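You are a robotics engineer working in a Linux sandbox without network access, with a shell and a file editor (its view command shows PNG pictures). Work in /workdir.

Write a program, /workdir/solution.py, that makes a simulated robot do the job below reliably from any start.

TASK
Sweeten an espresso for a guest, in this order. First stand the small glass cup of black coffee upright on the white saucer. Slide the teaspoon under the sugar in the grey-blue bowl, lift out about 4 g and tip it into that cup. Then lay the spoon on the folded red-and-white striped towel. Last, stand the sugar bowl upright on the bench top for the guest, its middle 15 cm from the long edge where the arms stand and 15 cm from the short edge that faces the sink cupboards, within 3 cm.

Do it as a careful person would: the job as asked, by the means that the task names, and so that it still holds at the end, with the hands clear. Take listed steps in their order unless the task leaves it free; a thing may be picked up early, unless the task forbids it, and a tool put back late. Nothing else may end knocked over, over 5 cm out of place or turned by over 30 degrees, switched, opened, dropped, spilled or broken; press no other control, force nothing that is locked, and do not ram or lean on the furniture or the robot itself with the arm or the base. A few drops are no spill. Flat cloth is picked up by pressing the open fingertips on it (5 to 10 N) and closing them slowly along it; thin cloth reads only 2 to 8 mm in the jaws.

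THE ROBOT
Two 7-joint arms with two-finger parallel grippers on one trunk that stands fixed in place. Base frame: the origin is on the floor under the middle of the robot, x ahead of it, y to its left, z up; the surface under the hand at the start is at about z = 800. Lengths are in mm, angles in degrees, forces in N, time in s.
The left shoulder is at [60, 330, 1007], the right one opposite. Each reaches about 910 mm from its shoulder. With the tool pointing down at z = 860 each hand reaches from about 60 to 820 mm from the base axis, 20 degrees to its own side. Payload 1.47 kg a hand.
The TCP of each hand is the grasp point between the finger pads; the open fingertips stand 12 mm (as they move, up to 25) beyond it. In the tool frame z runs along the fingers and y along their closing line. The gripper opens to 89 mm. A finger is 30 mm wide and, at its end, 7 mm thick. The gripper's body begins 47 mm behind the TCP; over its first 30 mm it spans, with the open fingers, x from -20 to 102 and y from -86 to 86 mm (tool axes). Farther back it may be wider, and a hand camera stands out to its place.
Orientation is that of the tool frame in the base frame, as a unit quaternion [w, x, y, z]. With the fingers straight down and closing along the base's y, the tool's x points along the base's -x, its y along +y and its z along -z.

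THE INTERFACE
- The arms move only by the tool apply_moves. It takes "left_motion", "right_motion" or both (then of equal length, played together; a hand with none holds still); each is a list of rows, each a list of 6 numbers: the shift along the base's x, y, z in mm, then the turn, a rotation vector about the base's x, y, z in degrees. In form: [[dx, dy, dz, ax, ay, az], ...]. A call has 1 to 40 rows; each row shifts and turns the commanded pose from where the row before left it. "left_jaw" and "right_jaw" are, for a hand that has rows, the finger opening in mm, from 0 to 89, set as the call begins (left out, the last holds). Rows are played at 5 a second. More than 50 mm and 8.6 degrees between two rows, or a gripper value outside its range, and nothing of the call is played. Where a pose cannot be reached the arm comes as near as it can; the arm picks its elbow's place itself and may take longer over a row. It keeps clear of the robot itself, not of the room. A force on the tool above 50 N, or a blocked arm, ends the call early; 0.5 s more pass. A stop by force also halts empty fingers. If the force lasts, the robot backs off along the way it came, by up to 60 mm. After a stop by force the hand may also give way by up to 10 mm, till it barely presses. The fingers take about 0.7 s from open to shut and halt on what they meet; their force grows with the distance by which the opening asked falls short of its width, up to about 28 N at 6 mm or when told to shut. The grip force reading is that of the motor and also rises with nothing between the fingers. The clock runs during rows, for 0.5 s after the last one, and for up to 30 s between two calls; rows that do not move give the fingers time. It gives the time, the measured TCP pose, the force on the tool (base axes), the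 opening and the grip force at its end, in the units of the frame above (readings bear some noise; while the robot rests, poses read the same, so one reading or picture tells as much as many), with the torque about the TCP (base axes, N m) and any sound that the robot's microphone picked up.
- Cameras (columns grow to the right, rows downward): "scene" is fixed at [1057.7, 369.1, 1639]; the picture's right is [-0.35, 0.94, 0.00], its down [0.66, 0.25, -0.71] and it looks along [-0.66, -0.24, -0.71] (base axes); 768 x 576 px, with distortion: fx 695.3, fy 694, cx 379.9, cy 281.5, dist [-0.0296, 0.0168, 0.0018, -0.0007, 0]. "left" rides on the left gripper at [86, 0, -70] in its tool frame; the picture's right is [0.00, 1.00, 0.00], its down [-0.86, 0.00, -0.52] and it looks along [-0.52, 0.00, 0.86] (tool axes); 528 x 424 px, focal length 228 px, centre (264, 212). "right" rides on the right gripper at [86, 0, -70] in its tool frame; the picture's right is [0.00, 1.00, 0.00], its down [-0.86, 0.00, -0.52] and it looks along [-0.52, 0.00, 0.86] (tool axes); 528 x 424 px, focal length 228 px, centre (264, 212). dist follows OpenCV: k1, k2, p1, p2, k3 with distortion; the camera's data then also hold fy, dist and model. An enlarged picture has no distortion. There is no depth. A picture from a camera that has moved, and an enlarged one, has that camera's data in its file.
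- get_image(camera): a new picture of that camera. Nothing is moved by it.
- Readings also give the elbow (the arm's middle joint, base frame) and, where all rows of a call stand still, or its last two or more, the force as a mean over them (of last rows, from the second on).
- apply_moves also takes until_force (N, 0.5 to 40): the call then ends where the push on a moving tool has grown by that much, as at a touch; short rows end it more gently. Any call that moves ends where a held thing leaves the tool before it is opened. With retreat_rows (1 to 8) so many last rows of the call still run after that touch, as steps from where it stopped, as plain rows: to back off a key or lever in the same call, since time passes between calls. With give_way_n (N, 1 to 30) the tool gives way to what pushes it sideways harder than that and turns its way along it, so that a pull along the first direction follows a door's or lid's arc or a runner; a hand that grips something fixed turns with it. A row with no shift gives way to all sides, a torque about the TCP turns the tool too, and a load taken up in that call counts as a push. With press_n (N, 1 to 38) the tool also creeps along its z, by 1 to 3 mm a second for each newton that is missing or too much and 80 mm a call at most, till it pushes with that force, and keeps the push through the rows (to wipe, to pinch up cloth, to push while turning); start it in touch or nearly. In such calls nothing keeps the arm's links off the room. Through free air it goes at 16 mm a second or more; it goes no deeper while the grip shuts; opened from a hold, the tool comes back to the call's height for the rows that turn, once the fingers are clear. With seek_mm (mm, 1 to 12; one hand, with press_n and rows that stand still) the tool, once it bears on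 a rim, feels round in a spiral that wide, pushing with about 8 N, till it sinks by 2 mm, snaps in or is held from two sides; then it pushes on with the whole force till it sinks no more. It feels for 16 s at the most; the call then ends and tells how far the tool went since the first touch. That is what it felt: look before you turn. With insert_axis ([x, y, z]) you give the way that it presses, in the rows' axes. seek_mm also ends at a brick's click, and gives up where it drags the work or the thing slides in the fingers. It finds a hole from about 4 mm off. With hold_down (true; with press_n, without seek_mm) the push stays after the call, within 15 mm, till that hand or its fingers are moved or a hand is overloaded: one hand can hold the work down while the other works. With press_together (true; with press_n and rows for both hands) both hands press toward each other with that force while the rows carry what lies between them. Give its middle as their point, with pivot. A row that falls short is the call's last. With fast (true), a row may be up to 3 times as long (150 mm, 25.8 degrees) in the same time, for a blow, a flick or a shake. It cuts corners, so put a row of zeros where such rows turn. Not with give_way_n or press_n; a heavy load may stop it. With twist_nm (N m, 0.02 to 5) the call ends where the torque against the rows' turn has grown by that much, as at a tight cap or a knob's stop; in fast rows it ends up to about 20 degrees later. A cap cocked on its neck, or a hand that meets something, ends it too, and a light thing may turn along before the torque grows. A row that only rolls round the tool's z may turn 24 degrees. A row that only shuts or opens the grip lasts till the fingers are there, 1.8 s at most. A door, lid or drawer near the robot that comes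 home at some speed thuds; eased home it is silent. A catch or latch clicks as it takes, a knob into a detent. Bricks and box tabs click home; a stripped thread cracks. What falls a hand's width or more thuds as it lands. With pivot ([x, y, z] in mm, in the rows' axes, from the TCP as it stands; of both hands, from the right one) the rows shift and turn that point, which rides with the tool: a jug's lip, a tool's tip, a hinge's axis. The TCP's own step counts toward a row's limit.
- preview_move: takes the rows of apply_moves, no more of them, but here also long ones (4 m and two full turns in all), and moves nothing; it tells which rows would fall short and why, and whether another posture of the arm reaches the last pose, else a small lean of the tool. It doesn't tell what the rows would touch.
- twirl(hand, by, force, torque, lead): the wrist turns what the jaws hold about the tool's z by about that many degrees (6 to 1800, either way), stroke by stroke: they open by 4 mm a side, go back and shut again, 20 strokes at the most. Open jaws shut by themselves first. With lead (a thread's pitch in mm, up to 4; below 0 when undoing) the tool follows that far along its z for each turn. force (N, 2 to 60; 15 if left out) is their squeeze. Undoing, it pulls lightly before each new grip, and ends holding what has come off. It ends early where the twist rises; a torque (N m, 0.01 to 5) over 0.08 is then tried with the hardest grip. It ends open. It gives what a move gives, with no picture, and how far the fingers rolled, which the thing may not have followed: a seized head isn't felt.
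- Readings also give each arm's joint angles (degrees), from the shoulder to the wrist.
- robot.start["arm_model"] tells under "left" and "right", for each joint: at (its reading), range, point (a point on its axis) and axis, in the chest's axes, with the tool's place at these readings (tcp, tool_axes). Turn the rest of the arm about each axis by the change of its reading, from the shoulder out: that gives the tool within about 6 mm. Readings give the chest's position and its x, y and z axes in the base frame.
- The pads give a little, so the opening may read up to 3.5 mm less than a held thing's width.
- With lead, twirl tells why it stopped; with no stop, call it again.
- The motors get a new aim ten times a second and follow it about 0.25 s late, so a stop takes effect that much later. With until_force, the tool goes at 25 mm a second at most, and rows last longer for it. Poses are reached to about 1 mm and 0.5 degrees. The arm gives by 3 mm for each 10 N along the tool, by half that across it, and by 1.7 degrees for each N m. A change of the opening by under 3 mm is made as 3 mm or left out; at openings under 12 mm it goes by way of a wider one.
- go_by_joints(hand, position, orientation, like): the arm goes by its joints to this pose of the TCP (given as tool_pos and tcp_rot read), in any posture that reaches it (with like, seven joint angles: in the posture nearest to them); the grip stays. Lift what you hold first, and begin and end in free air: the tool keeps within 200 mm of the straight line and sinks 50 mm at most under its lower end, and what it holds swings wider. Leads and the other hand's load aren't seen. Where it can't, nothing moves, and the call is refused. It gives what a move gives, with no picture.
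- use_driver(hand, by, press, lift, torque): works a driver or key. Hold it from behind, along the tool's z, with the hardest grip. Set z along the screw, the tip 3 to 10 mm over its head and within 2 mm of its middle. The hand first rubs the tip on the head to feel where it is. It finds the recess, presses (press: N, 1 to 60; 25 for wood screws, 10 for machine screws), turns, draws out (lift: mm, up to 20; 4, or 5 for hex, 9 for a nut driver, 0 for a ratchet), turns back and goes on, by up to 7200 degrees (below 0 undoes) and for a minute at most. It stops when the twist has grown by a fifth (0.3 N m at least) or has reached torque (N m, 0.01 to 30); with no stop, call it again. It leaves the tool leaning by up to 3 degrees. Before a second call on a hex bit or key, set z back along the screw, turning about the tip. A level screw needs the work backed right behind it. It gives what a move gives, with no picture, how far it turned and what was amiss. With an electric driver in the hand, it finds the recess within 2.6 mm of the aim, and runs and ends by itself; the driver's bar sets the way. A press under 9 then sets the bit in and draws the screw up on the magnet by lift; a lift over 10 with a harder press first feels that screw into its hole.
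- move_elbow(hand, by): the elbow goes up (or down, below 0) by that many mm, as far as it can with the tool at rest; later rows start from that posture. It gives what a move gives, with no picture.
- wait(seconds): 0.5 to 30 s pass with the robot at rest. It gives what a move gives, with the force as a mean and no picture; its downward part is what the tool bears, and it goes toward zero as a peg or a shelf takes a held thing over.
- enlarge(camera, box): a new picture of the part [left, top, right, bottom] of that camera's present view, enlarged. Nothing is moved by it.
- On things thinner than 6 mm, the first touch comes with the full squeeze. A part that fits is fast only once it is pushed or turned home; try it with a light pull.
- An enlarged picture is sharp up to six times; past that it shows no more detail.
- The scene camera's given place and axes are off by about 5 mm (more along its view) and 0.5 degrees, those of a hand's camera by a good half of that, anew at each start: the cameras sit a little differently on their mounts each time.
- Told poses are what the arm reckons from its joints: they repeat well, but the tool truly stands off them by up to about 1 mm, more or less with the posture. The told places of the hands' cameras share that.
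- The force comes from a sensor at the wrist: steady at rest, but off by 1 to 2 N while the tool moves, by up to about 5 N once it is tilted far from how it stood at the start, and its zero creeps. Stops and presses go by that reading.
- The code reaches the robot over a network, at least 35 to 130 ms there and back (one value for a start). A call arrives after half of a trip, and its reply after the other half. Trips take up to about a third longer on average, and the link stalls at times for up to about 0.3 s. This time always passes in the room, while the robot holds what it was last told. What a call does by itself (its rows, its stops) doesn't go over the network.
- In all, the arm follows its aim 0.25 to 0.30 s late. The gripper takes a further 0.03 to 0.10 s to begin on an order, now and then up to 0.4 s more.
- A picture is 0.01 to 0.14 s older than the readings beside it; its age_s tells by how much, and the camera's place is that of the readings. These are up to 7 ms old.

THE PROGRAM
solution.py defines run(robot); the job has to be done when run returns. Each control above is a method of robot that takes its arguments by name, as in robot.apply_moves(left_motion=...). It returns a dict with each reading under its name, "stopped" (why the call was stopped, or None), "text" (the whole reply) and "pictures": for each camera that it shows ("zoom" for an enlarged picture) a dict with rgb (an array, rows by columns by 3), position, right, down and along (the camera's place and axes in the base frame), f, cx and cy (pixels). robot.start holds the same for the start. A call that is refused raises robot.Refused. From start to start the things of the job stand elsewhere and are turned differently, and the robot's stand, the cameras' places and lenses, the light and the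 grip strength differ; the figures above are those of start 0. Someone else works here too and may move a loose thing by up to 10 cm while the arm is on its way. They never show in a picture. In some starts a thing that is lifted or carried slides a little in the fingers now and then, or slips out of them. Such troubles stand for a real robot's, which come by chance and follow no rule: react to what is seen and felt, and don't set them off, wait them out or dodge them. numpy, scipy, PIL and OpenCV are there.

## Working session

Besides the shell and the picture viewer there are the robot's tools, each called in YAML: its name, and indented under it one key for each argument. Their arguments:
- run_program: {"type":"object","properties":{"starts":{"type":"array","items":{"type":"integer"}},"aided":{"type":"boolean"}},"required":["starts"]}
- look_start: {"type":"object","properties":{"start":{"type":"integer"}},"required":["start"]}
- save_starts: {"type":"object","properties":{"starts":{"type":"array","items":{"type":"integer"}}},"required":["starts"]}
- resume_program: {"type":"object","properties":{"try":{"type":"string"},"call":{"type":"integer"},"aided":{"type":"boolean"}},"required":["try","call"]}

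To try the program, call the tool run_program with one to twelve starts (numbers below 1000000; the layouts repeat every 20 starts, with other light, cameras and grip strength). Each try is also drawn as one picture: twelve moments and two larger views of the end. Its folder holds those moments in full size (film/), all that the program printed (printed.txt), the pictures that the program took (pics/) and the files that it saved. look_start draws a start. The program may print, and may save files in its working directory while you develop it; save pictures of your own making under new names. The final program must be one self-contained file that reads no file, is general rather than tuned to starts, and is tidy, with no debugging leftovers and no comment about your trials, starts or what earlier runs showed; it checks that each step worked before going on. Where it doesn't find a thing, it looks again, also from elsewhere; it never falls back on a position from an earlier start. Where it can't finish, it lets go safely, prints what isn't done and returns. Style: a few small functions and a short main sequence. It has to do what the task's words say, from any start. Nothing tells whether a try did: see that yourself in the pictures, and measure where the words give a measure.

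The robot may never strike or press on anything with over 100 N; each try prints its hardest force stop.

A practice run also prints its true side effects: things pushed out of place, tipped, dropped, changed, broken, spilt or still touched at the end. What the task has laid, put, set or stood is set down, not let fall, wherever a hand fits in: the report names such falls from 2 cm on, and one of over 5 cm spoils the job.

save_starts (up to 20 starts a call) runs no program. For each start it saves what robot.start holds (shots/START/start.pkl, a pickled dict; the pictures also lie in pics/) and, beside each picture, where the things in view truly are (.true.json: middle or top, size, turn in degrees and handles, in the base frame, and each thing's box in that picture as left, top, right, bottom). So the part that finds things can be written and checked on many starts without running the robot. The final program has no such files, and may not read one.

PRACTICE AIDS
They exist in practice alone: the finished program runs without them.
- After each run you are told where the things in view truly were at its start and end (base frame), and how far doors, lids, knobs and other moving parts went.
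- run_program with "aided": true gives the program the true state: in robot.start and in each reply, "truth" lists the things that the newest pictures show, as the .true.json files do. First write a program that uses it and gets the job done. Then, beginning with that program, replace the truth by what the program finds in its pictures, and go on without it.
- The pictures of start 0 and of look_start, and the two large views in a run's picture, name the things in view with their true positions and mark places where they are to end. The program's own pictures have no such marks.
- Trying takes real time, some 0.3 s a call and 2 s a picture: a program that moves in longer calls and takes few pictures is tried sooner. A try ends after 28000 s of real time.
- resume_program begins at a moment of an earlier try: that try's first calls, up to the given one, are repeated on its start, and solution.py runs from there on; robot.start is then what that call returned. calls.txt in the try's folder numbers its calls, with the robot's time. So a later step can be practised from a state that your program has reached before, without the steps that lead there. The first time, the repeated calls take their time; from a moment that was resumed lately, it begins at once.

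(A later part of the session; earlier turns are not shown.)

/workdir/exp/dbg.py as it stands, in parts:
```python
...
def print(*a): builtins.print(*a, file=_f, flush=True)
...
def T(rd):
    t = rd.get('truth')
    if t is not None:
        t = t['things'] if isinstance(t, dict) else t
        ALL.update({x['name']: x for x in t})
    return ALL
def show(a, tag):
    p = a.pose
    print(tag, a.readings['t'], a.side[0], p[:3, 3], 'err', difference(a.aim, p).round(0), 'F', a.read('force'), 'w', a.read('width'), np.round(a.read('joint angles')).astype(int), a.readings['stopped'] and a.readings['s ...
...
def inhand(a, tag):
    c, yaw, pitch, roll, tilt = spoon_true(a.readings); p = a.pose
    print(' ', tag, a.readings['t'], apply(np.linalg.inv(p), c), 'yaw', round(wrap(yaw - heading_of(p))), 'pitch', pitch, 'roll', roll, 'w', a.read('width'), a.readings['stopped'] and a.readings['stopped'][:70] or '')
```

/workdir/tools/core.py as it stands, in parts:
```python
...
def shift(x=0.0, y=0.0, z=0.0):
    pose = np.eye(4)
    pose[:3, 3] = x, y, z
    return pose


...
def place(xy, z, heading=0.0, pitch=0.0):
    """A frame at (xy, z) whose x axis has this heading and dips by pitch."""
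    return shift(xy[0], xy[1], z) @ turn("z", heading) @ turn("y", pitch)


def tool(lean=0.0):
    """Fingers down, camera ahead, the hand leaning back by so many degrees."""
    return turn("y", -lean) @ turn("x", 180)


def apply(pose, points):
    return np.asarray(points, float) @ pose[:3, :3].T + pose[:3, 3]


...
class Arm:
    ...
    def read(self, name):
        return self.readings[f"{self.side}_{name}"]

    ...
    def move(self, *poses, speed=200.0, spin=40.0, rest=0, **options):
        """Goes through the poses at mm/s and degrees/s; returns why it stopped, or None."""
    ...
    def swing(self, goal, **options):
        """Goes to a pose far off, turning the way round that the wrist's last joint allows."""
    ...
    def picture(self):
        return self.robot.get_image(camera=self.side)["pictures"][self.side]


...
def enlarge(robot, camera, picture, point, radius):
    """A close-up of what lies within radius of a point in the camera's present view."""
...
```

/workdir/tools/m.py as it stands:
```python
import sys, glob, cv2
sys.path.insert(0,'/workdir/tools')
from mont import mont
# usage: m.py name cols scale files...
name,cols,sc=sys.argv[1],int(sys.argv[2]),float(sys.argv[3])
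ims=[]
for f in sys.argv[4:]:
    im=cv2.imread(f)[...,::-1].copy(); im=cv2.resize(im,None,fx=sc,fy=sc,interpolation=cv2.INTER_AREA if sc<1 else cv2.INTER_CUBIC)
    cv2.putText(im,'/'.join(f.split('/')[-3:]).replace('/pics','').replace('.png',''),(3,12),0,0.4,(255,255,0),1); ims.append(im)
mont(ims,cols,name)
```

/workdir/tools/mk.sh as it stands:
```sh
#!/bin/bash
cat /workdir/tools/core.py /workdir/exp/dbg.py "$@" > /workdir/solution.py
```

View /workdir/view/z2.png

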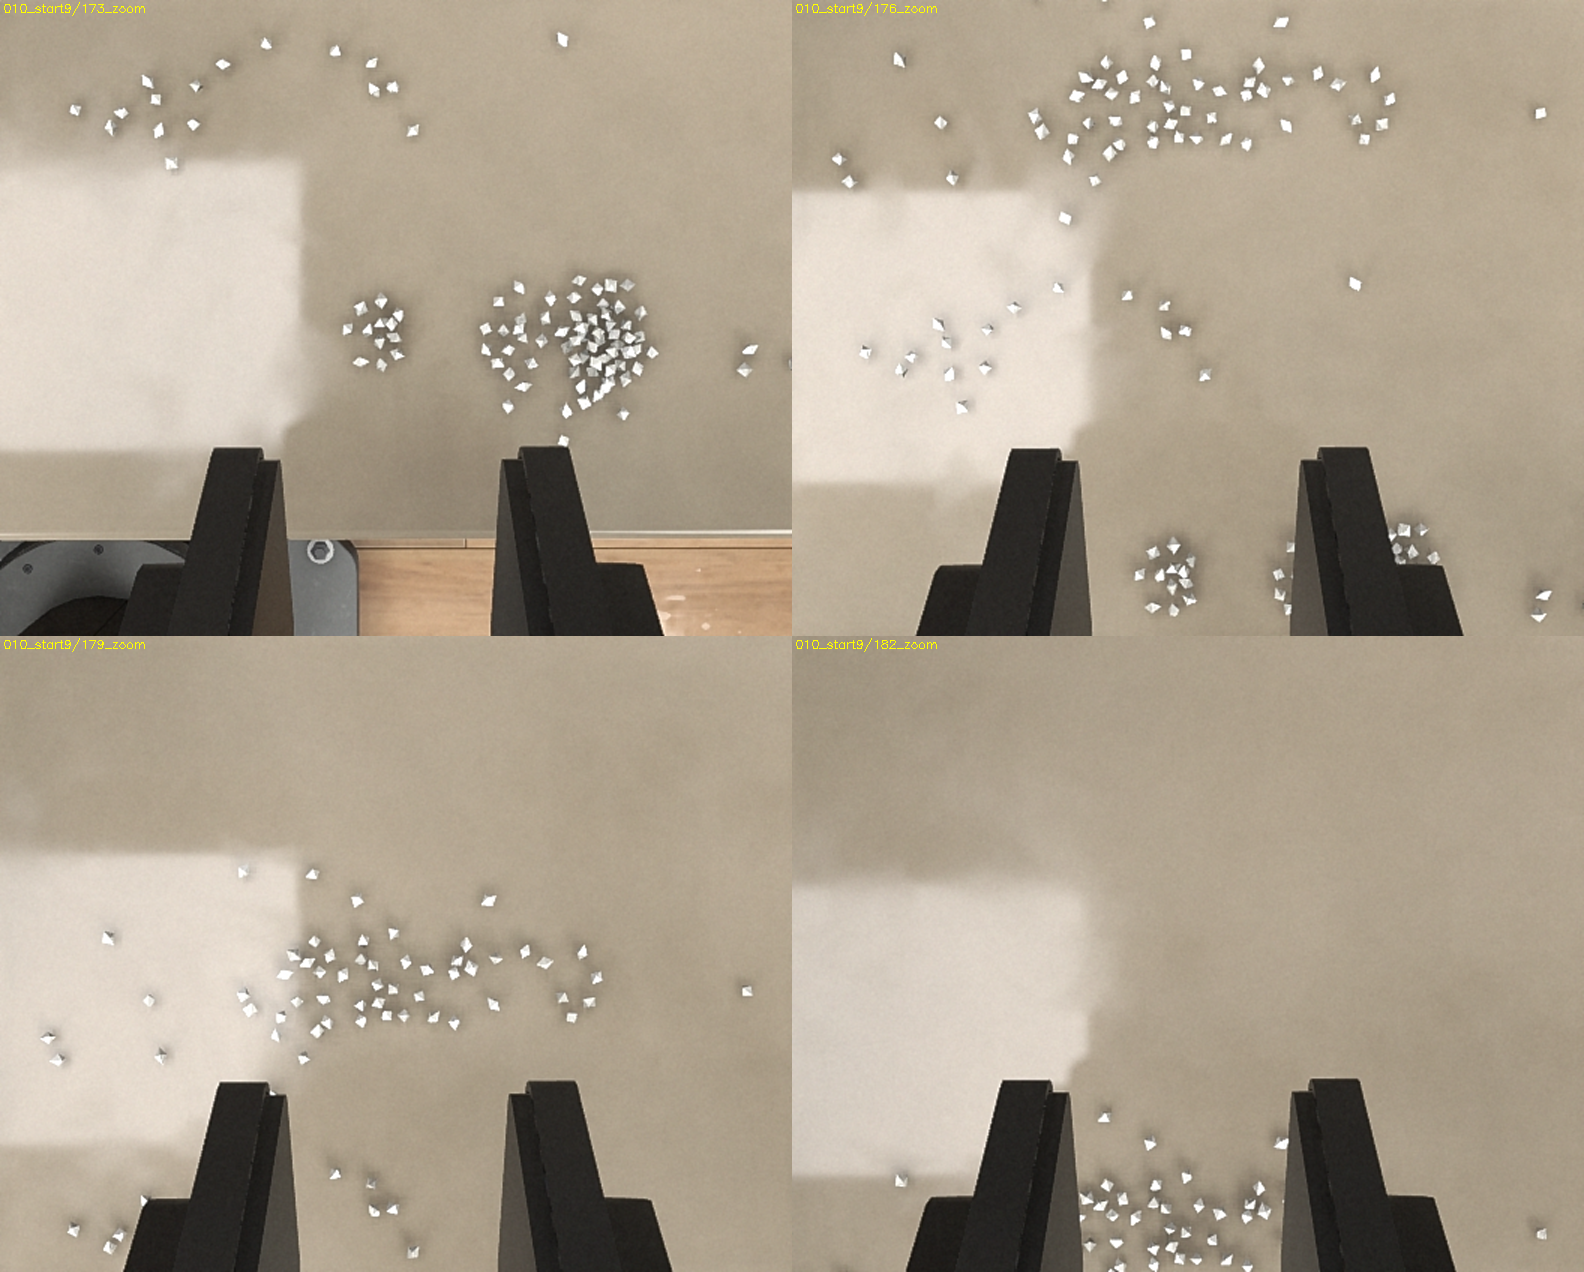

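View /workdir/view/z3.png

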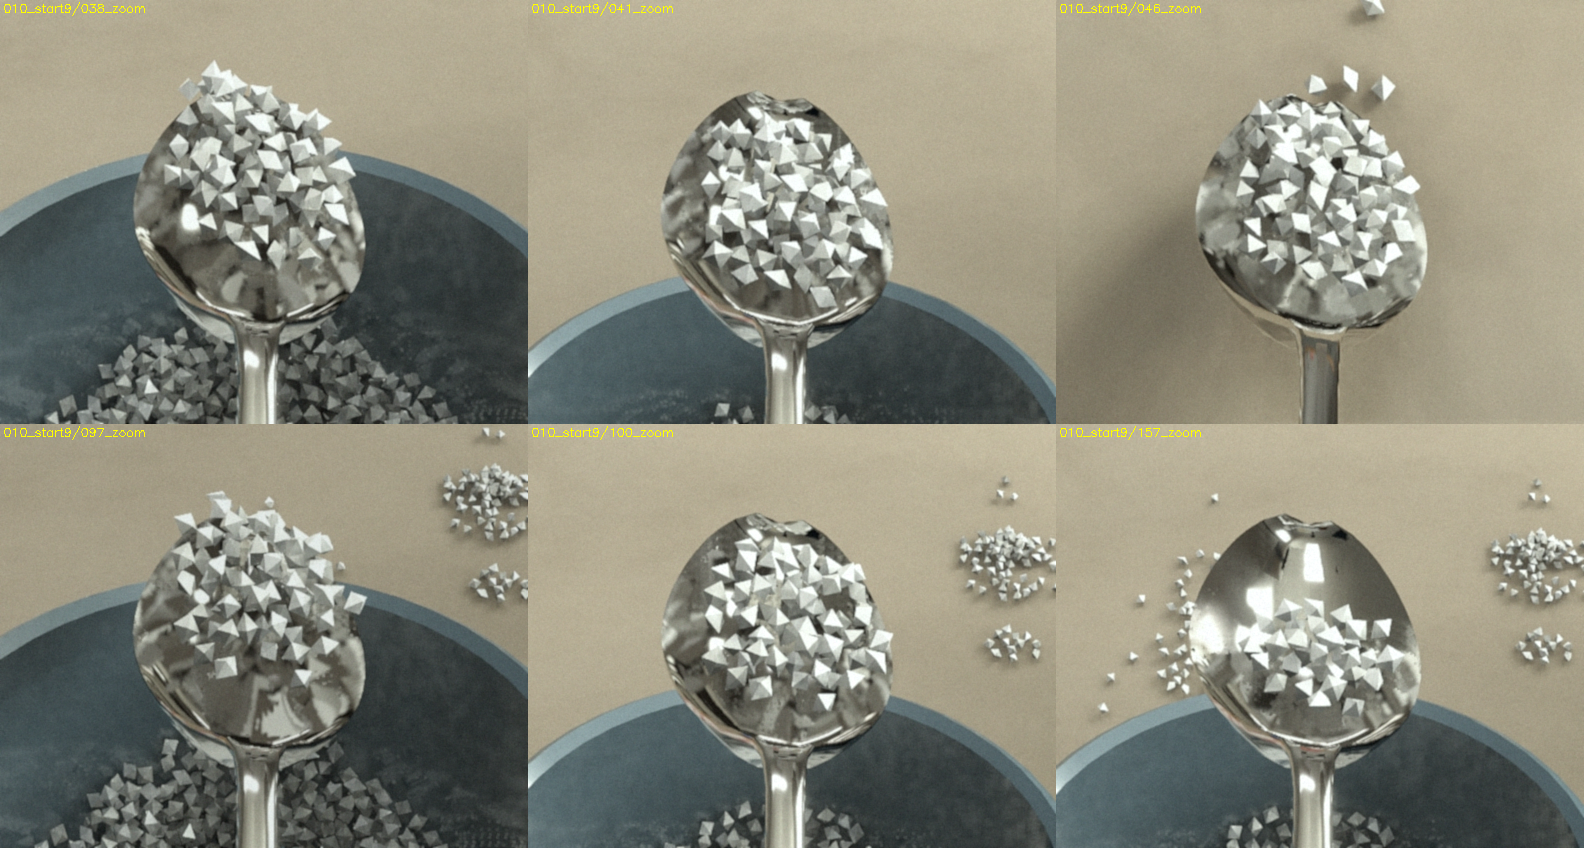

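```bash
cd /workdir; sed -n 15,34p runs/010_start9/calls.txt; cat > tools/clear.py <<'EOF'
import numpy as np
U=np.array([(-70,1),(-55,0),(-20,4),(0,8),(19,11),(25,8),(31,3),(44,0),(58,3),(70,10)],float)
def clearance(s,z,p):
    c,n=np.cos(np.radians(p)),np.sin(np.radians(p))
    u=np.linspace(-70,70,141); h=np.interp(u,U[:,0],U[:,1])
    S=s+(u-70)*c+(h-10)*n; Z=z-(u-70)*n+(h-10)*c
    return np.interp(-42,S,Z)*c, Z.min(), S.max()
if __name__=='__main__':
    for q in [(-22,-15,62),(-16,-40,62),(-8,-48,59),(5,-49,51),(18,-49,44),(28,-47,38),(35,-40,31),(38,-28,23),(38,-10,12),(28,20,-3),(-10,-20,45),(4,-35,45),(18,-47,45),(30,-46,39),(35,-38,33),(37,-25,23)]:
        print(q,np.round(clearance(*q),1))
EOF
python tools/clear.py
```

```text
15 30.9 s apply_moves
16 32.4 s apply_moves
17 33.7 s apply_moves
18 36.0 s apply_moves
19 37.4 s apply_moves
20 38.6 s apply_moves
21 40.3 s apply_moves
22 42.5 s apply_moves
23 43.9 s apply_moves
24 47.0 s apply_moves
25 47.0 s get_image
26 47.2 s enlarge
27 49.8 s apply_moves
28 55.6 s apply_moves
29 55.7 s get_image
30 55.8 s enlarge
31 59.0 s apply_moves
32 59.1 s get_image
33 59.2 s enlarge
34 63.5 s apply_moves
(-22, -15, 62) [  1. -15. -22.]
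(-16, -40, 62) [  4.4 -40.  -16. ]
(-8, -48, 59) [  3.3 -48.   -8. ]
(5, -49, 51) [  3.3 -49.    5. ]
(18, -49, 44) [  2.5 -49.   18. ]
(28, -47, 38) [  1.1 -47.   28. ]
(35, -40, 31) [  0. -40.  35.]
(38, -28, 23) [  0.5 -29.8  38. ]
(38, -10, 12) [  2.7 -14.4  38. ]
(28, 20, -3) [14.3  3.5 28. ]
(-10, -20, 45) [  1.3 -20.  -10. ]
(4, -35, 45) [  6.7 -35.    4. ]
(18, -47, 45) [  5.1 -47.   18. ]
(30, -46, 39) [  3.9 -46.   30. ]
(35, -38, 33) [  4.4 -38.   35. ]
(37, -25, 23) [  3.1 -26.8  37. ]
```

```bash
cd /workdir; cat > exp/s1.py <<'EOF'
R_GRIP = shift(0, 0, 25.5) @ tool()
L_GRIP = shift(-52, 0, 1.5) @ tool(65) @ shift(0, 0, -10)
TIP = shift(-70, 0, -10)
def run(robot):
    rd = dict(robot.start); L, R = Arm(robot, 'left', rd), Arm(robot, 'right', rd)
    bowl = np.array([400., -50])
    at = lambda s, z, p: place(bowl, 912, -90) @ place([s, 0], z, 0, p) @ TIP @ L_GRIP
    def photo():
        c = L.picture(); return enlarge(robot, 'left', c, apply(L.pose @ np.linalg.inv(L_GRIP), [47, 0, 10]), 22)
    L.move(at(*PATH[0]), speed=60)
    for q in PATH[1:]:
        L.move(at(*q), speed=20, spin=15); show(L, str(q)); print('   bowl', T(rd)['sugar bowl']['centre'], 'elbow', L.read('elbow'))
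    inhand(L, 'out'); photo()
    L.move(at(22, 42, -3), at(22, 48, -20), at(22, 45, 0), speed=40, spin=20); show(L, 'settled'); photo()
    to = lambda x, y, z, p: place([x, y], z, -90, p) @ TIP @ L_GRIP
    L.move(to(500, 90, 957, 0), speed=80); L.move(to(500, 90, 850, 25), to(500, 90, 816, 34), speed=80, spin=25); show(L, 'down')
    L.move(to(620, 90, 816, 45), to(620, 130, 816, 47), to(500, 130, 816, 57), to(500, 170, 816, 60), to(620, 170, 816, 80), speed=25, spin=15)
    L.move(to(500, 350, 1000, 60))
    c = robot.get_image(camera='scene')['pictures']['scene']
    enlarge(robot, 'scene', c, [560, 130, 800], 90)
EOF
cat > exp/p.py <<'EOF'
PATH = [(-20,-15,64),(-16,-40,63),(-8,-48,60),(5,-49,52),(18,-49,45),(28,-47,40),(35,-40,34),(37,-28,25),(37,-10,13),(28,20,-3)]
EOF
tools/mk.sh exp/p.py exp/s1.py
```

```text
(no output)
```

resume_program:
  try: "010_start9"
  call: 24
  aided: true

```text
start 9: the program ran to its end; ended at 94 s after 23 calls; force stops 0; side effects: teaspoon tipped; spilled 6 ml or g; teaspoon is still touched; something was spilt; picture: runs/011_start9/film.png
truly, at the start (base frame, mm): small glass cup middle [717.0, 223.0, 838.0], turned -173.0 degrees; saucer middle [384.0, 318.0, 810.0], turned -17.0 degrees; teaspoon middle [407.0, -302.0, 807.0], turned 172.0 degrees; sugar bowl middle [400.0, -50.0, 883.0], turned -90.0 degrees; folded tea towel middle [619.0, -71.0, 808.0], turned -84.0 degrees; coffee bench front top [420.0, 520.0, 800.0], turned -90.0 degrees; sugar box middle [400.0, -50.0, 827.0], turned -90.0 degrees; cup size dial middle [632.0, 745.0, 1063.0], turned to -50.0 degrees (shut -50.0, open 50.0); steam machine brew button middle [638.0, 747.0, 1031.0], slid to -0.0 (shut 0.0, open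 2.0); folding cup shelf middle [601.0, 828.0, 945.0], turned to 92.0 degrees (shut 0.0, open 92.0); used vanilla coffee capsule middle [617.0, 687.0, 814.0], turned -86.0 degrees; steam wand middle [671.0, 757.0, 940.0], turned to 0.0 degrees (shut 0.0, open 72.0); steam machine capsule lid middle [677.0, 807.0, 1105.0], turned to -0.0 degrees (shut 0.0, open 100.0); steam machine drip tray middle [642.0, 783.0, 828.0], turned -55.0 degrees; decaf coffee capsule middle [774.0, -116.0, 818.0], turned 55.0 degrees; dark coffee capsule middle [783.0, -21.0, 818.0], turned -38.0 degrees
truly, at the end (base frame, mm): small glass cup middle [717.0, 223.0, 838.0], turned -173.0 degrees; saucer middle [384.0, 318.0, 810.0], turned -17.0 degrees; teaspoon middle [498.0, 388.0, 1061.0], turned -89.0 degrees; sugar bowl middle [400.0, -50.0, 883.0], turned -90.0 degrees; folded tea towel middle [619.0, -71.0, 808.0], turned -84.0 degrees; coffee bench front top [420.0, 520.0, 800.0], turned -90.0 degrees; cup size dial middle [632.0, 745.0, 1063.0], turned to -50.0 degrees (shut -50.0, open 50.0); steam machine brew button middle [638.0, 747.0, 1031.0], slid to -0.0 (shut 0.0, open 2.0); double-wall glass mug middle [807.0, 463.0, 852.0], turned -6.0 degrees; steam wand middle [671.0, 757.0, 940.0], turned to 0.0 degrees (shut 0.0, open 72.0); used vanilla coffee capsule middle [617.0, 687.0, 814.0], turned -86.0 degrees; froth dial middle [842.0, 186.0, 1029.0], turned to 60.0 degrees (shut -60.0, open 60.0); steam machine capsule lid middle [677.0, 807.0, 1105.0], turned to -0.0 degrees (shut 0.0, open 100.0); double-wall glass mug middle [752.0, 684.0, 852.0], turned 56.0 degrees; milk container lid middle [851.0, 179.0, 951.0], turned -98.0 degrees; latte machine capsule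 lid middle [903.0, 256.0, 1044.0], turned to -0.0 degrees (shut 0.0, open 85.0)
truly, parts that move: cup size dial turns from -50 (shut) to 50 (open) degrees: -50 at the start, -50 to -50 on the way, -50 at the end; steam machine brew button slides from 0 (shut) to 2 (open) mm: -0 at the start, -0 to -0 on the way, -0 at the end; folding cup shelf turns from 0 (shut) to 92 (open) degrees: 92 at the start, 92 to 92 on the way, 92 at the end; steam wand turns from 0 (shut) to 72 (open) degrees: 0 at the start, 0 to 0 on the way, 0 at the end; steam machine capsule lid turns from 0 (shut) to 100 (open) degrees: -0 at the start, -0 to -0 on the way, -0 at the end; froth dial turns from -60 (shut) to 60 (open) degrees: 60 at the start, 60 to 60 on the way, 60 at the end; latte machine capsule lid turns from 0 (shut) to 85 (open) degrees: -0 at the start, -0 to -0 on the way, -0 at the end; frother button slides from 0 (shut) to 2 (open) mm: -0 at the start, -0 to -0 on the way, -0 at the end
```

```bash
cd /workdir; cat runs/011_start9/log.txt; python tools/m.py z3 3 1.0 runs/011_start9/pics/*_zoom.png
```

```text
(-16, -40, 63) 51.2 l [399.5  29.6 986.8] err [-0.  0. -0.  0.  0.  0.] F [0.2, -0.1, 0.1] w 8.8 [ 45  -5  -4 119   1  64 -49] 
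   bowl [400.0, -50.0, 883.0] elbow [82.0, 313.1, 1303.0]
(-8, -48, 60) 52.4 l [399.9  27.6 975.9] err [-0.  0.  0. -0. -0.  0.] F [0.0, -0.4, 0.0] w 8.8 [ 45  -6  -5 123   4  60 -52] 
   bowl [400.0, -50.0, 883.0] elbow [79.9, 315.8, 1304.0]
(5, -49, 52) 53.6 l [399.7  29.7 963.6] err [-0.  0. -0.  0. -0.  0.] F [0.1, -0.3, -0.6] w 8.8 [ 44  -8  -7 129  12  52 -59] 
   bowl [400.0, -50.0, 883.0] elbow [70.1, 329.0, 1304.1]
(18, -49, 45) 55.0 l [399.1  27.8 952.8] err [-1.  0.  0. -0. -0. -0.] F [0.4, -1.0, -0.8] w 8.8 [ 45 -10  -9 134  21  45 -68] 
   bowl [400.0, -50.0, 883.0] elbow [67.0, 334.9, 1305.0]
(28, -47, 40) 56.0 l [399.9  24.8 945.7] err [-0. -0. -0.  0. -0. -0.] F [0.6, -0.9, -0.8] w 8.8 [ 46 -10 -11 136  28  42 -74] 
   bowl [400.0, -50.0, 883.0] elbow [68.0, 336.1, 1305.1]
(35, -40, 34) 57.1 l [400.6  26.3 941.5] err [ 0.  0. -0. -0.  0. -0.] F [0.3, -1.5, -1.4] w 8.8 [ 47 -10 -14 139  38  39 -84] 
   bowl [400.0, -50.0, 883.0] elbow [67.0, 341.0, 1304.0]
(37, -28, 25) 58.3 l [400.1  33.7 935.9] err [ 0.  0.  0.  0. -0. -0.] F [0.6, -2.3, -2.0] w 8.8 [  48  -11  -18  143   53   39 -100] 
   bowl [400.0, -50.0, 883.0] elbow [67.1, 346.9, 1303.9]
(37, -10, 13) 59.7 l [399.6  41.9 926.7] err [-0.  0. -0. -0. -0. -0.] F [0.8, -3.6, -2.7] w 8.8 [  48  -10  -24  145   72   45 -122] 
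   bowl [400.0, -50.0, 883.0] elbow [74.9, 345.8, 1303.8]
(28, 20, -3) 61.6 l [399.9  52.6 921.1] err [-0. -0.  0.  0.  0.  0.] F [0.8, -5.0, -3.8] w 8.8 [  45   -3  -31  147   87   63 -141] 
   bowl [400.0, -50.0, 883.0] elbow [99.0, 329.1, 1302.0]
  out 61.6 [26.   1.  53.8] yaw 1 pitch 2.8 roll 13 w 8.8 
settled 65.2 l [399.6  59.2 953.3] err [-0.  0.  0.  0. -0.  0.] F [0.7, -4.2, -3.3] w 8.8 [  48  -12  -32  147   79   57 -132] 
down 70.6 l [499.  200.7 886.5] err [-1. -0.  0. -0. -0. -0.] F [0.4, -1.7, -1.3] w 8.8 [  48    5  -45  130   45   53 -116] 
```

View /workdir/view/z3.png

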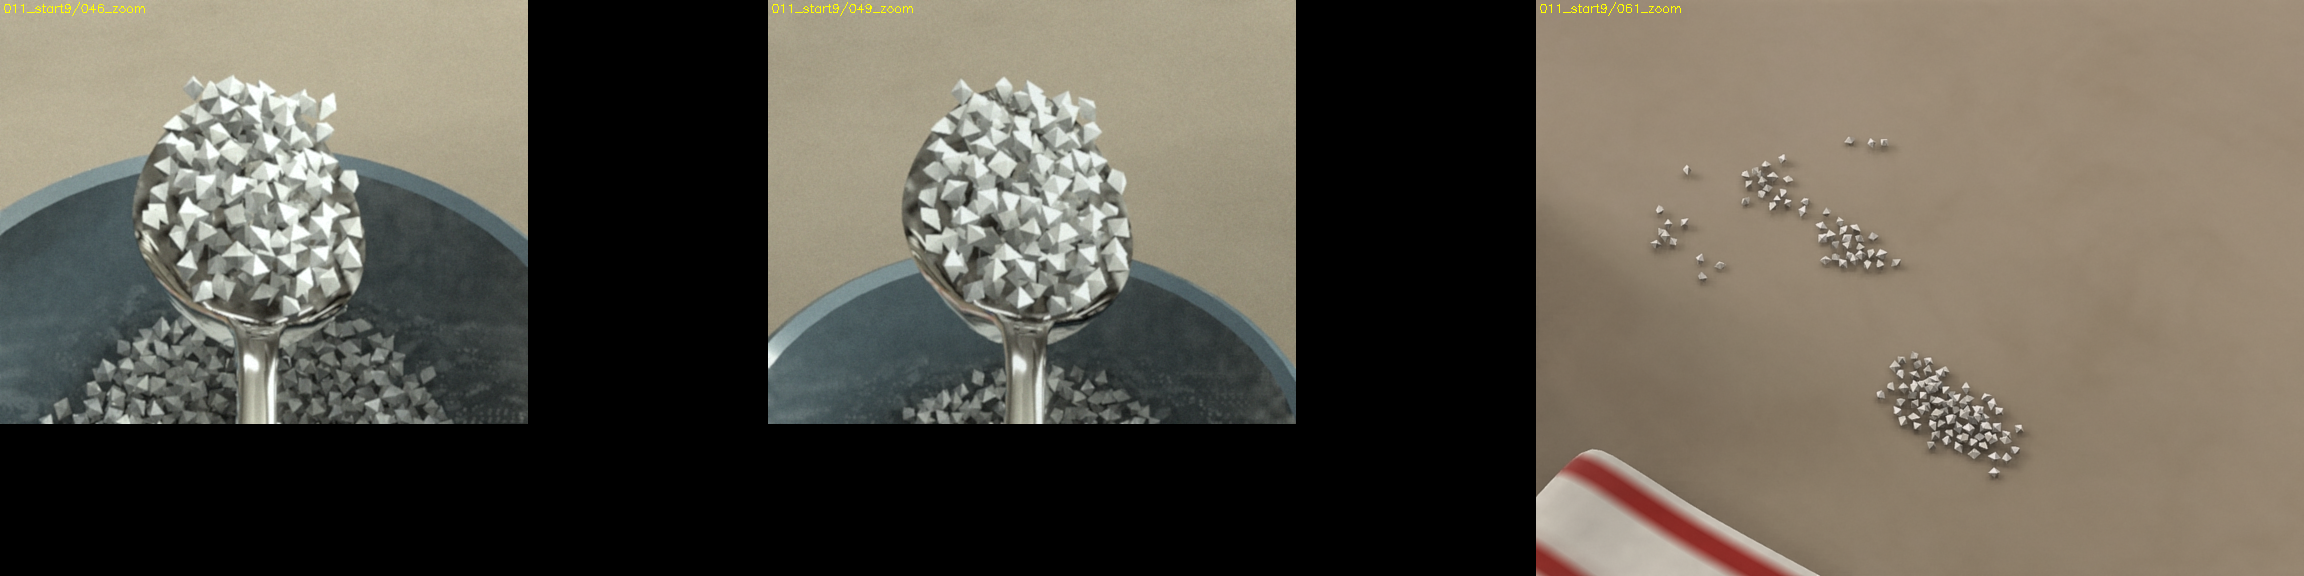

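```bash
cd /workdir; cat > exp/s1.py <<'EOF'
R_GRIP = shift(0, 0, 25.5) @ tool()
L_GRIP = shift(-52, 0, 1.5) @ tool(65) @ shift(0, 0, -10)
TIP = shift(-70, 0, -10)
def run(robot):
    rd = dict(robot.start); L, R = Arm(robot, 'left', rd), Arm(robot, 'right', rd)
    bowl = np.array([400., -50])
    at = lambda s, z, p: place(bowl, 912, -90) @ place([s, 0], z, 0, p) @ TIP @ L_GRIP
    def photo():
        c = L.picture(); return enlarge(robot, 'left', c, apply(L.pose @ np.linalg.inv(L_GRIP), [47, 0, 10]), 22)
    L.move(at(*PATH[0]), speed=60)
    L.move(*[at(*q) for q in PATH[1:]], speed=20, spin=15); print('   bowl', T(rd)['sugar bowl'], T(rd)['teaspoon'])
    inhand(L, 'out'); photo()
    L.move(at(22, 42, -3), at(22, 48, -20), at(22, 45, 0), speed=40, spin=20); show(L, 'settled'); photo()
    to = lambda x, y, z, p: place([x, y], z, -90, p) @ TIP @ L_GRIP
    L.move(to(500, 90, 957, 0), speed=80); L.move(to(500, 90, 850, 25), to(500, 90, 835, 34), speed=80, spin=25); show(L, 'down')
    L.move(to(620, 90, 835, 42), to(620, 130, 835, 44), to(500, 130, 835, 52), to(500, 170, 835, 55), to(620, 170, 835, 80), speed=60, spin=15)
    L.move(to(500, 350, 1000, 60))
    c = robot.get_image(camera='scene')['pictures']['scene']
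    enlarge(robot, 'scene', c, [560, 130, 800], 90)
EOF
cat > exp/p.py <<'EOF'
PATH = [(-20,-15,64),(-16,-40,63),(-8,-48,60),(5,-49,52),(18,-49,45),(28,-47,40),(32,-43,37),(30,-25,34),(26,-5,32),(24,20,-3)]
EOF
tools/mk.sh exp/p.py exp/s1.py
```

```text
(no output)
```

resume_program:
  try: "010_start9"
  call: 24
  aided: true

```text
start 9: the program ran to its end; ended at 81 s after 15 calls; force stops 0; side effects: teaspoon tipped; spilled 5 ml or g; teaspoon is still touched; something was spilt; picture: runs/012_start9/film.png
truly, at the start (base frame, mm): small glass cup middle [717.0, 223.0, 838.0], turned -173.0 degrees; saucer middle [384.0, 318.0, 810.0], turned -17.0 degrees; teaspoon middle [407.0, -302.0, 807.0], turned 172.0 degrees; sugar bowl middle [400.0, -50.0, 883.0], turned -90.0 degrees; folded tea towel middle [619.0, -71.0, 808.0], turned -84.0 degrees; coffee bench front top [420.0, 520.0, 800.0], turned -90.0 degrees; sugar box middle [400.0, -50.0, 827.0], turned -90.0 degrees; cup size dial middle [632.0, 745.0, 1063.0], turned to -50.0 degrees (shut -50.0, open 50.0); steam machine brew button middle [638.0, 747.0, 1031.0], slid to -0.0 (shut 0.0, open 2.0); folding cup shelf middle [601.0, 828.0, 945.0], turned to 92.0 degrees (shut 0.0, open 92.0); used vanilla coffee capsule middle [617.0, 687.0, 814.0], turned -86.0 degrees; steam wand middle [671.0, 757.0, 940.0], turned to 0.0 degrees (shut 0.0, open 72.0); steam machine capsule lid middle [677.0, 807.0, 1105.0], turned to -0.0 degrees (shut 0.0, open 100.0); steam machine drip tray middle [642.0, 783.0, 828.0], turned -55.0 degrees; decaf coffee capsule middle [774.0, -116.0, 818.0], turned 55.0 degrees; dark coffee capsule middle [783.0, -21.0, 818.0], turned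 -38.0 degrees
truly, at the end (base frame, mm): small glass cup middle [717.0, 223.0, 838.0], turned -173.0 degrees; saucer middle [384.0, 318.0, 810.0], turned -17.0 degrees; teaspoon middle [501.0, 387.0, 1060.0], turned -88.0 degrees; sugar bowl middle [400.0, -50.0, 883.0], turned -90.0 degrees; folded tea towel middle [619.0, -71.0, 808.0], turned -84.0 degrees; coffee bench front top [420.0, 520.0, 800.0], turned -90.0 degrees; cup size dial middle [632.0, 745.0, 1063.0], turned to -50.0 degrees (shut -50.0, open 50.0); steam machine brew button middle [638.0, 747.0, 1031.0], slid to -0.0 (shut 0.0, open 2.0); double-wall glass mug middle [807.0, 463.0, 852.0], turned -6.0 degrees; steam wand middle [671.0, 757.0, 940.0], turned to 0.0 degrees (shut 0.0, open 72.0); used vanilla coffee capsule middle [617.0, 687.0, 814.0], turned -86.0 degrees; froth dial middle [842.0, 186.0, 1029.0], turned to 60.0 degrees (shut -60.0, open 60.0); steam machine capsule lid middle [677.0, 807.0, 1105.0], turned to -0.0 degrees (shut 0.0, open 100.0); double-wall glass mug middle [752.0, 684.0, 852.0], turned 56.0 degrees; milk container lid middle [851.0, 179.0, 951.0], turned -98.0 degrees; latte machine capsule lid middle [903.0, 256.0, 1044.0], turned to -0.0 degrees (shut 0.0, open 85.0)
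truly, parts that move: cup size dial turns from -50 (shut) to 50 (open) degrees: -50 at the start, -50 to -50 on the way, -50 at the end; steam machine brew button slides from 0 (shut) to 2 (open) mm: -0 at the start, -0 to -0 on the way, -0 at the end; folding cup shelf turns from 0 (shut) to 92 (open) degrees: 92 at the start, 92 to 92 on the way, 92 at the end; steam wand turns from 0 (shut) to 72 (open) degrees: 0 at the start, 0 to 0 on the way, 0 at the end; steam machine capsule lid turns from 0 (shut) to 100 (open) degrees: -0 at the start, -0 to -0 on the way, -0 at the end; froth dial turns from -60 (shut) to 60 (open) degrees: 60 at the start, 60 to 60 on the way, 60 at the end; latte machine capsule lid turns from 0 (shut) to 85 (open) degrees: -0 at the start, -0 to -0 on the way, -0 at the end
```

```bash
cd /workdir; cat runs/012_start9/log.txt; python tools/m.py z3 3 0.8 runs/012_start9/pics/*_zoom.png
```

```text
   bowl {'name': 'sugar bowl', 'centre': [400.0, -50.0, 883.0], 'size': [96.0, 94.0, 58.0], 'yaw': -90.0, 'tilt': 0, 'foot_top_z': [854.0, 912.0]} {'name': 'teaspoon', 'centre': [400.0, -2.0, 925.0], 'size': [140.0, 29.0, 14.0], 'yaw': -89.0, 'tilt': 14, 'foot_top_z': [912.0, 938.0], 'handles': [[399.0, 17.0, 924.0]]}
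  out 58.8 [26.2 -0.3 53.7] yaw 1 pitch 2.3 roll 14 w 8.8 
settled 62.4 l [399.3  59.5 952.8] err [-0.  0.  0. -0. -0.  0.] F [0.8, -4.6, -3.5] w 8.8 [  52  -12  -36  148   78   56 -132] 
down 67.7 l [500.4 201.4 904.6] err [ 0.  0. -0.  0. -0. -0.] F [0.3, -1.6, -1.6] w 8.8 [  54    3  -50  129   42   55 -113] 
```

View /workdir/view/z3.png

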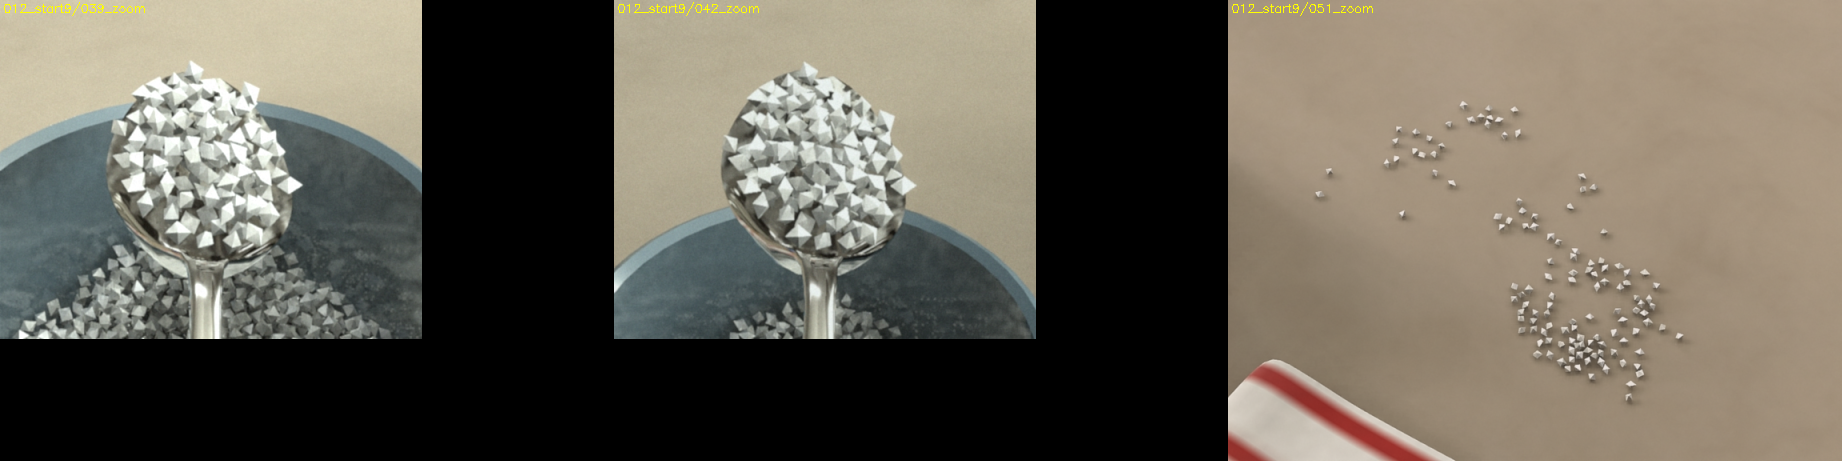

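```bash
cd /workdir; cat > tools/count.py <<'EOF'
import sys, cv2, numpy as np
for f in sys.argv[1:]:
    im=cv2.imread(f).astype(np.float32); g=im[...,0]  # blue channel: grains are white on beige
    bg=cv2.medianBlur(im[...,0].astype(np.uint8),61).astype(np.float32)
    chroma=(im[...,2]-im[...,0])/(im[...,2]+im[...,0]); cb=cv2.medianBlur((chroma*400+50).clip(0,255).astype(np.uint8),61).astype(np.float32)
    m=((g/bg>1.15)).astype(np.uint8)
    n,l,st,c=cv2.connectedComponentsWithStats(m); a=st[1:,4]; a=a[(a>8)&(a<6000)]
    one=np.median(a[a<np.percentile(a,70)+1]); print(f,'blobs',len(a),'one',one,'count',np.maximum(np.round(a/one),1).sum(), a.sum()/one)
EOF
python tools/count.py runs/011_start9/pics/061_zoom.png runs/012_start9/pics/051_zoom.png; python - <<'EOF'
import cv2
a=cv2.imread('/workdir/runs/012_start9/pics/051_zoom.png')[100:520,90:600]; cv2.imwrite('/workdir/view/z3.png',cv2.resize(a,None,fx=2.2,fy=2.2,interpolation=cv2.INTER_CUBIC))
EOF
```

```text
runs/011_start9/pics/061_zoom.png blobs 100 one 38.0 count 241.0 237.3684210526316
runs/012_start9/pics/051_zoom.png blobs 119 one 40.0 count 228.0 232.275
```

View /workdir/view/z3.png

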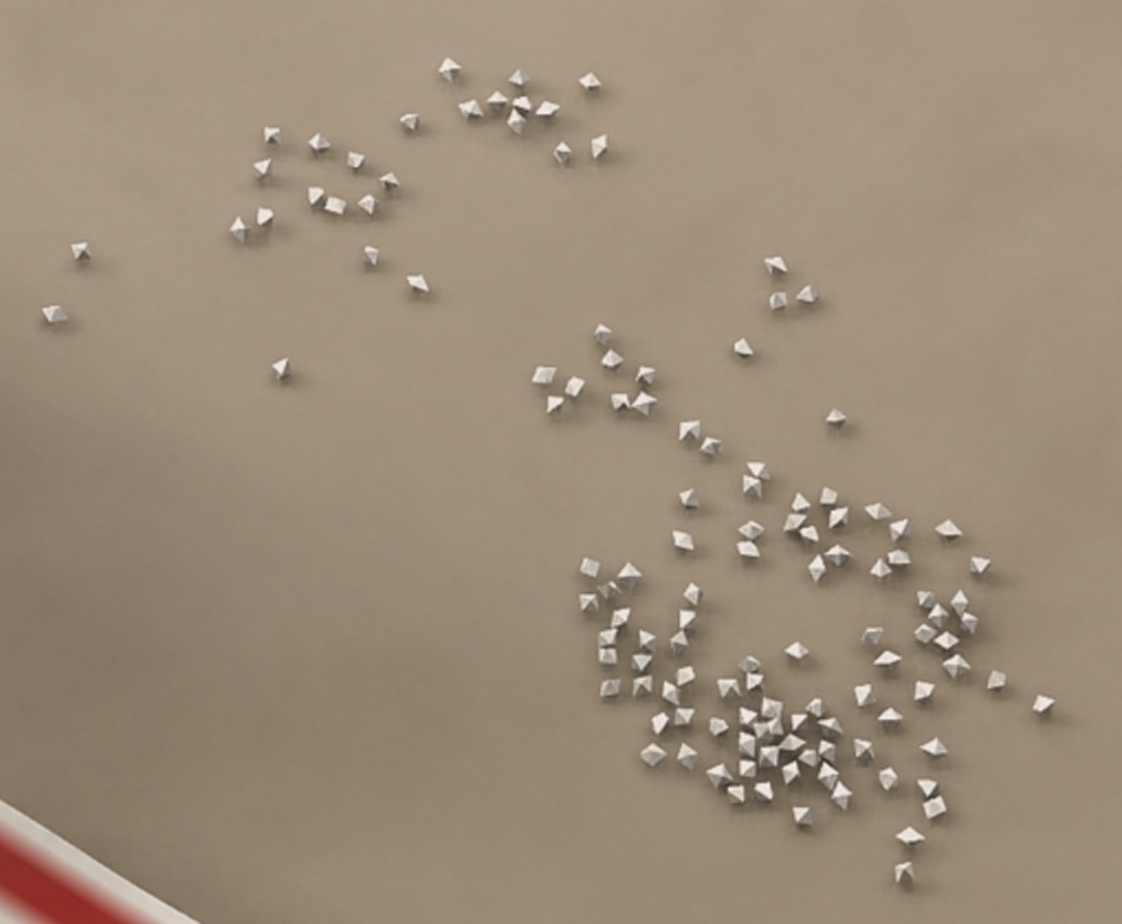

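```bash
cd /workdir; sed -i "s/; print('   bowl', T(rd)\['sugar bowl'\], T(rd)\['teaspoon'\])//" exp/s1.py; cat > exp/p.py <<'EOF'
PATH = [(-20,-15,64),(-16,-40,63),(-8,-48,60),(5,-49,52),(18,-49,46),(28,-47,42),(31,-43,41),(29,-25,40),(26,-8,40),(24,20,-3)]
EOF
tools/mk.sh exp/p.py exp/s1.py
cat > tools/count.py <<'EOF'
import sys, cv2, numpy as np
def count(f):
    im=cv2.imread(f).astype(np.float32); g=im[...,0]
    bg=cv2.medianBlur(im[...,0].astype(np.uint8),91).astype(np.float32)
    m=((g/bg>1.15)).astype(np.uint8)
    red=cv2.dilate((im[...,2]>1.9*im[...,1]).astype(np.uint8),np.ones((91,91))); m[red>0]=0
    m=cv2.morphologyEx(m,cv2.MORPH_CLOSE,np.ones((2,2)))
    n,l,st,c=cv2.connectedComponentsWithStats(m); a=st[1:,4]; a=a[(a>12)&(a<6000)]
    one=np.median(a); return len(a),one,np.maximum(np.round(a/one),1).sum(), round(a.sum()/one)
if __name__=='__main__':
    for f in sys.argv[1:]: print(f,count(f))
EOF
python tools/count.py runs/011_start9/pics/061_zoom.png runs/012_start9/pics/051_zoom.png
```

```text
runs/011_start9/pics/061_zoom.png (88, np.float64(41.0), np.float64(134.0), 126)
runs/012_start9/pics/051_zoom.png (110, np.float64(45.0), np.float64(128.0), 122)
```

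resume_program:
  try: "010_start9"
  call: 24
  aided: true

```text
start 9: the program ran to its end; ended at 81 s after 15 calls; force stops 0; side effects: teaspoon tipped; spilled 3 ml or g; teaspoon is still touched; something was spilt; picture: runs/013_start9/film.png
truly, at the start (base frame, mm): small glass cup middle [717.0, 223.0, 838.0], turned -173.0 degrees; saucer middle [384.0, 318.0, 810.0], turned -17.0 degrees; teaspoon middle [407.0, -302.0, 807.0], turned 172.0 degrees; sugar bowl middle [400.0, -50.0, 883.0], turned -90.0 degrees; folded tea towel middle [619.0, -71.0, 808.0], turned -84.0 degrees; coffee bench front top [420.0, 520.0, 800.0], turned -90.0 degrees; sugar box middle [400.0, -50.0, 827.0], turned -90.0 degrees; cup size dial middle [632.0, 745.0, 1063.0], turned to -50.0 degrees (shut -50.0, open 50.0); steam machine brew button middle [638.0, 747.0, 1031.0], slid to -0.0 (shut 0.0, open 2.0); folding cup shelf middle [601.0, 828.0, 945.0], turned to 92.0 degrees (shut 0.0, open 92.0); used vanilla coffee capsule middle [617.0, 687.0, 814.0], turned -86.0 degrees; steam wand middle [671.0, 757.0, 940.0], turned to 0.0 degrees (shut 0.0, open 72.0); steam machine capsule lid middle [677.0, 807.0, 1105.0], turned to -0.0 degrees (shut 0.0, open 100.0); steam machine drip tray middle [642.0, 783.0, 828.0], turned -55.0 degrees; decaf coffee capsule middle [774.0, -116.0, 818.0], turned 55.0 degrees; dark coffee capsule middle [783.0, -21.0, 818.0], turned -38.0 degrees
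truly, at the end (base frame, mm): small glass cup middle [717.0, 223.0, 838.0], turned -173.0 degrees; saucer middle [384.0, 318.0, 810.0], turned -17.0 degrees; teaspoon middle [499.0, 387.0, 1061.0], turned -89.0 degrees; sugar bowl middle [400.0, -50.0, 883.0], turned -90.0 degrees; folded tea towel middle [619.0, -71.0, 808.0], turned -84.0 degrees; coffee bench front top [420.0, 520.0, 800.0], turned -90.0 degrees; cup size dial middle [632.0, 745.0, 1063.0], turned to -50.0 degrees (shut -50.0, open 50.0); steam machine brew button middle [638.0, 747.0, 1031.0], slid to -0.0 (shut 0.0, open 2.0); double-wall glass mug middle [807.0, 463.0, 852.0], turned -6.0 degrees; steam wand middle [671.0, 757.0, 940.0], turned to 0.0 degrees (shut 0.0, open 72.0); used vanilla coffee capsule middle [617.0, 687.0, 814.0], turned -86.0 degrees; froth dial middle [842.0, 186.0, 1029.0], turned to 60.0 degrees (shut -60.0, open 60.0); steam machine capsule lid middle [677.0, 807.0, 1105.0], turned to -0.0 degrees (shut 0.0, open 100.0); double-wall glass mug middle [752.0, 684.0, 852.0], turned 56.0 degrees; milk container lid middle [851.0, 179.0, 951.0], turned -98.0 degrees; latte machine capsule lid middle [903.0, 256.0, 1044.0], turned to -0.0 degrees (shut 0.0, open 85.0)
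truly, parts that move: cup size dial turns from -50 (shut) to 50 (open) degrees: -50 at the start, -50 to -50 on the way, -50 at the end; steam machine brew button slides from 0 (shut) to 2 (open) mm: -0 at the start, -0 to -0 on the way, -0 at the end; folding cup shelf turns from 0 (shut) to 92 (open) degrees: 92 at the start, 92 to 92 on the way, 92 at the end; steam wand turns from 0 (shut) to 72 (open) degrees: 0 at the start, 0 to 0 on the way, 0 at the end; steam machine capsule lid turns from 0 (shut) to 100 (open) degrees: -0 at the start, -0 to -0 on the way, -0 at the end; froth dial turns from -60 (shut) to 60 (open) degrees: 60 at the start, 60 to 60 on the way, 60 at the end; latte machine capsule lid turns from 0 (shut) to 85 (open) degrees: -0 at the start, -0 to -0 on the way, -0 at the end
```

```bash
cd /workdir; python tools/m.py z3 3 0.8 runs/013_start9/pics/*_zoom.png; python tools/count.py $(ls runs/013_start9/pics/*_zoom.png | tail -1)
```

```text
runs/013_start9/pics/052_zoom.png (75, np.float64(43.0), np.float64(82.0), 78)
```

View /workdir/view/z3.png

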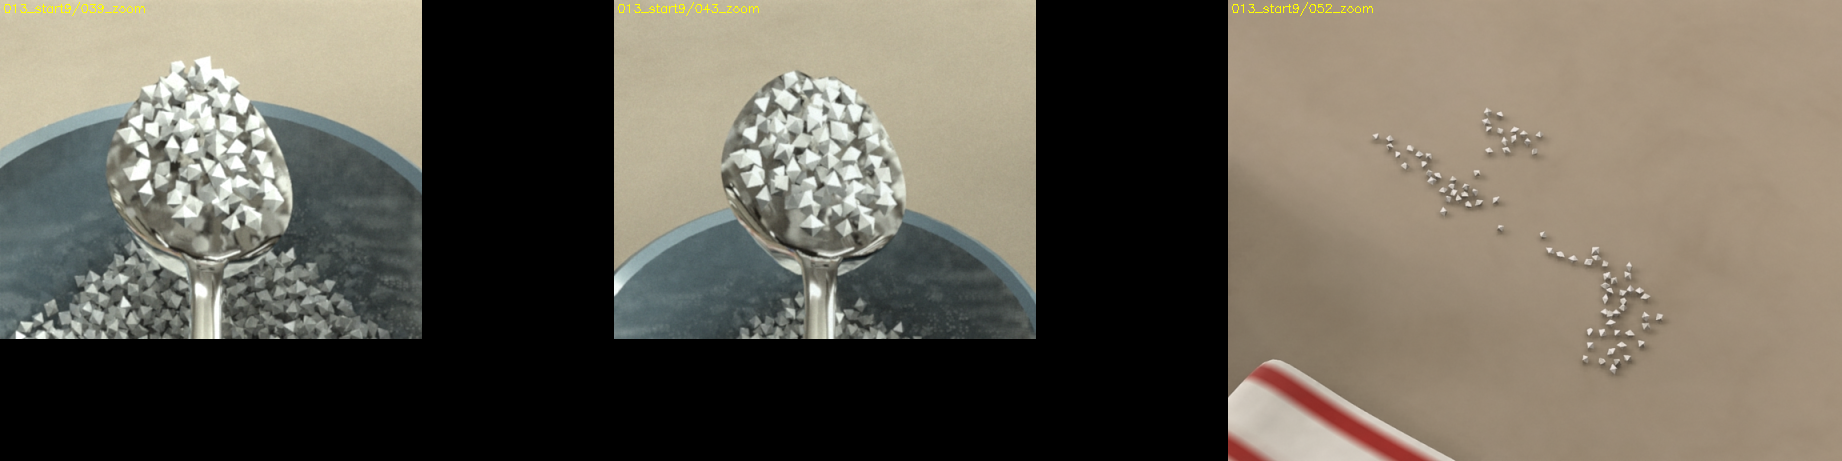

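```bash
cd /workdir; cat > exp/s2.py <<'EOF'
R_GRIP = shift(0, 0, 25.5) @ tool()
L_GRIP = shift(-52, 0, 1.5) @ tool(65) @ shift(0, 0, -10)
TIP = shift(-70, 0, -10)
def path(p): return [(-20,-15,64),(-16,-40,63),(-8,-48,60),(5,-49,52),(18,-49,46),(28,-47,max(p+2,40)),(31,-43,max(p+1,37)),(29,-25,p),(26,-8,p),(24,12,5),(22,35,0)]
def run(robot):
    rd = dict(robot.start); L, R = Arm(robot, 'left', rd), Arm(robot, 'right', rd)
    bowl = np.array([400., -50])
    at = lambda s, z, p, h=-90: place(bowl, 912, h) @ place([s, 0], z, 0, p) @ TIP @ L_GRIP
    def photo():
        c = L.picture(); return enlarge(robot, 'left', c, apply(L.pose @ np.linalg.inv(L_GRIP), [47, 0, 10]), 22)
    eye = place(bowl + [-198, 0], 947 + 20, 180) @ tool(-26) @ shift(-86, 0, 70)
    R.swing(shift(0, -150, 80) @ eye, jaw=89); R.move(eye); show(R, 'eye')
    view = R.picture()
    side = lambda: enlarge(robot, 'right', view, np.r_[bowl, 947], 26)
    L.move(at(-20, 80, 45)); side()
    L.move(at(22, 35, 0)); side(); photo(); inhand(L, 'empty')
    to = lambda x, y, z, p: place([x, y], z, -90, p) @ TIP @ L_GRIP
    for k, (p, h) in enumerate(((37, -90), (35, -105), (37, -75), (33, -90))):
        P = path(p)
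        L.move(at(-20, 30, 60, h), at(*P[0], h), speed=80)
        L.move(*[at(*q, h) for q in P[1:]], at(22, 35, 0), speed=20, spin=15, rest=3)
        inhand(L, 'out'); side(); photo()
        y = 70 + 50 * k
        L.move(to(480, y, 957, 0), speed=80); L.move(to(480, y, 850, 25), to(480, y, 830, 35), speed=80, spin=25)
        L.move(to(650, y, 830, 56), to(500, y, 830, 80), speed=60, spin=15)
        L.move(at(-20, 80, 45))
        c = robot.get_image(camera='scene')['pictures']['scene']
        enlarge(robot, 'scene', c, [570, y, 800], 90)
EOF
tools/mk.sh exp/s2.py
```

```text
(no output)
```

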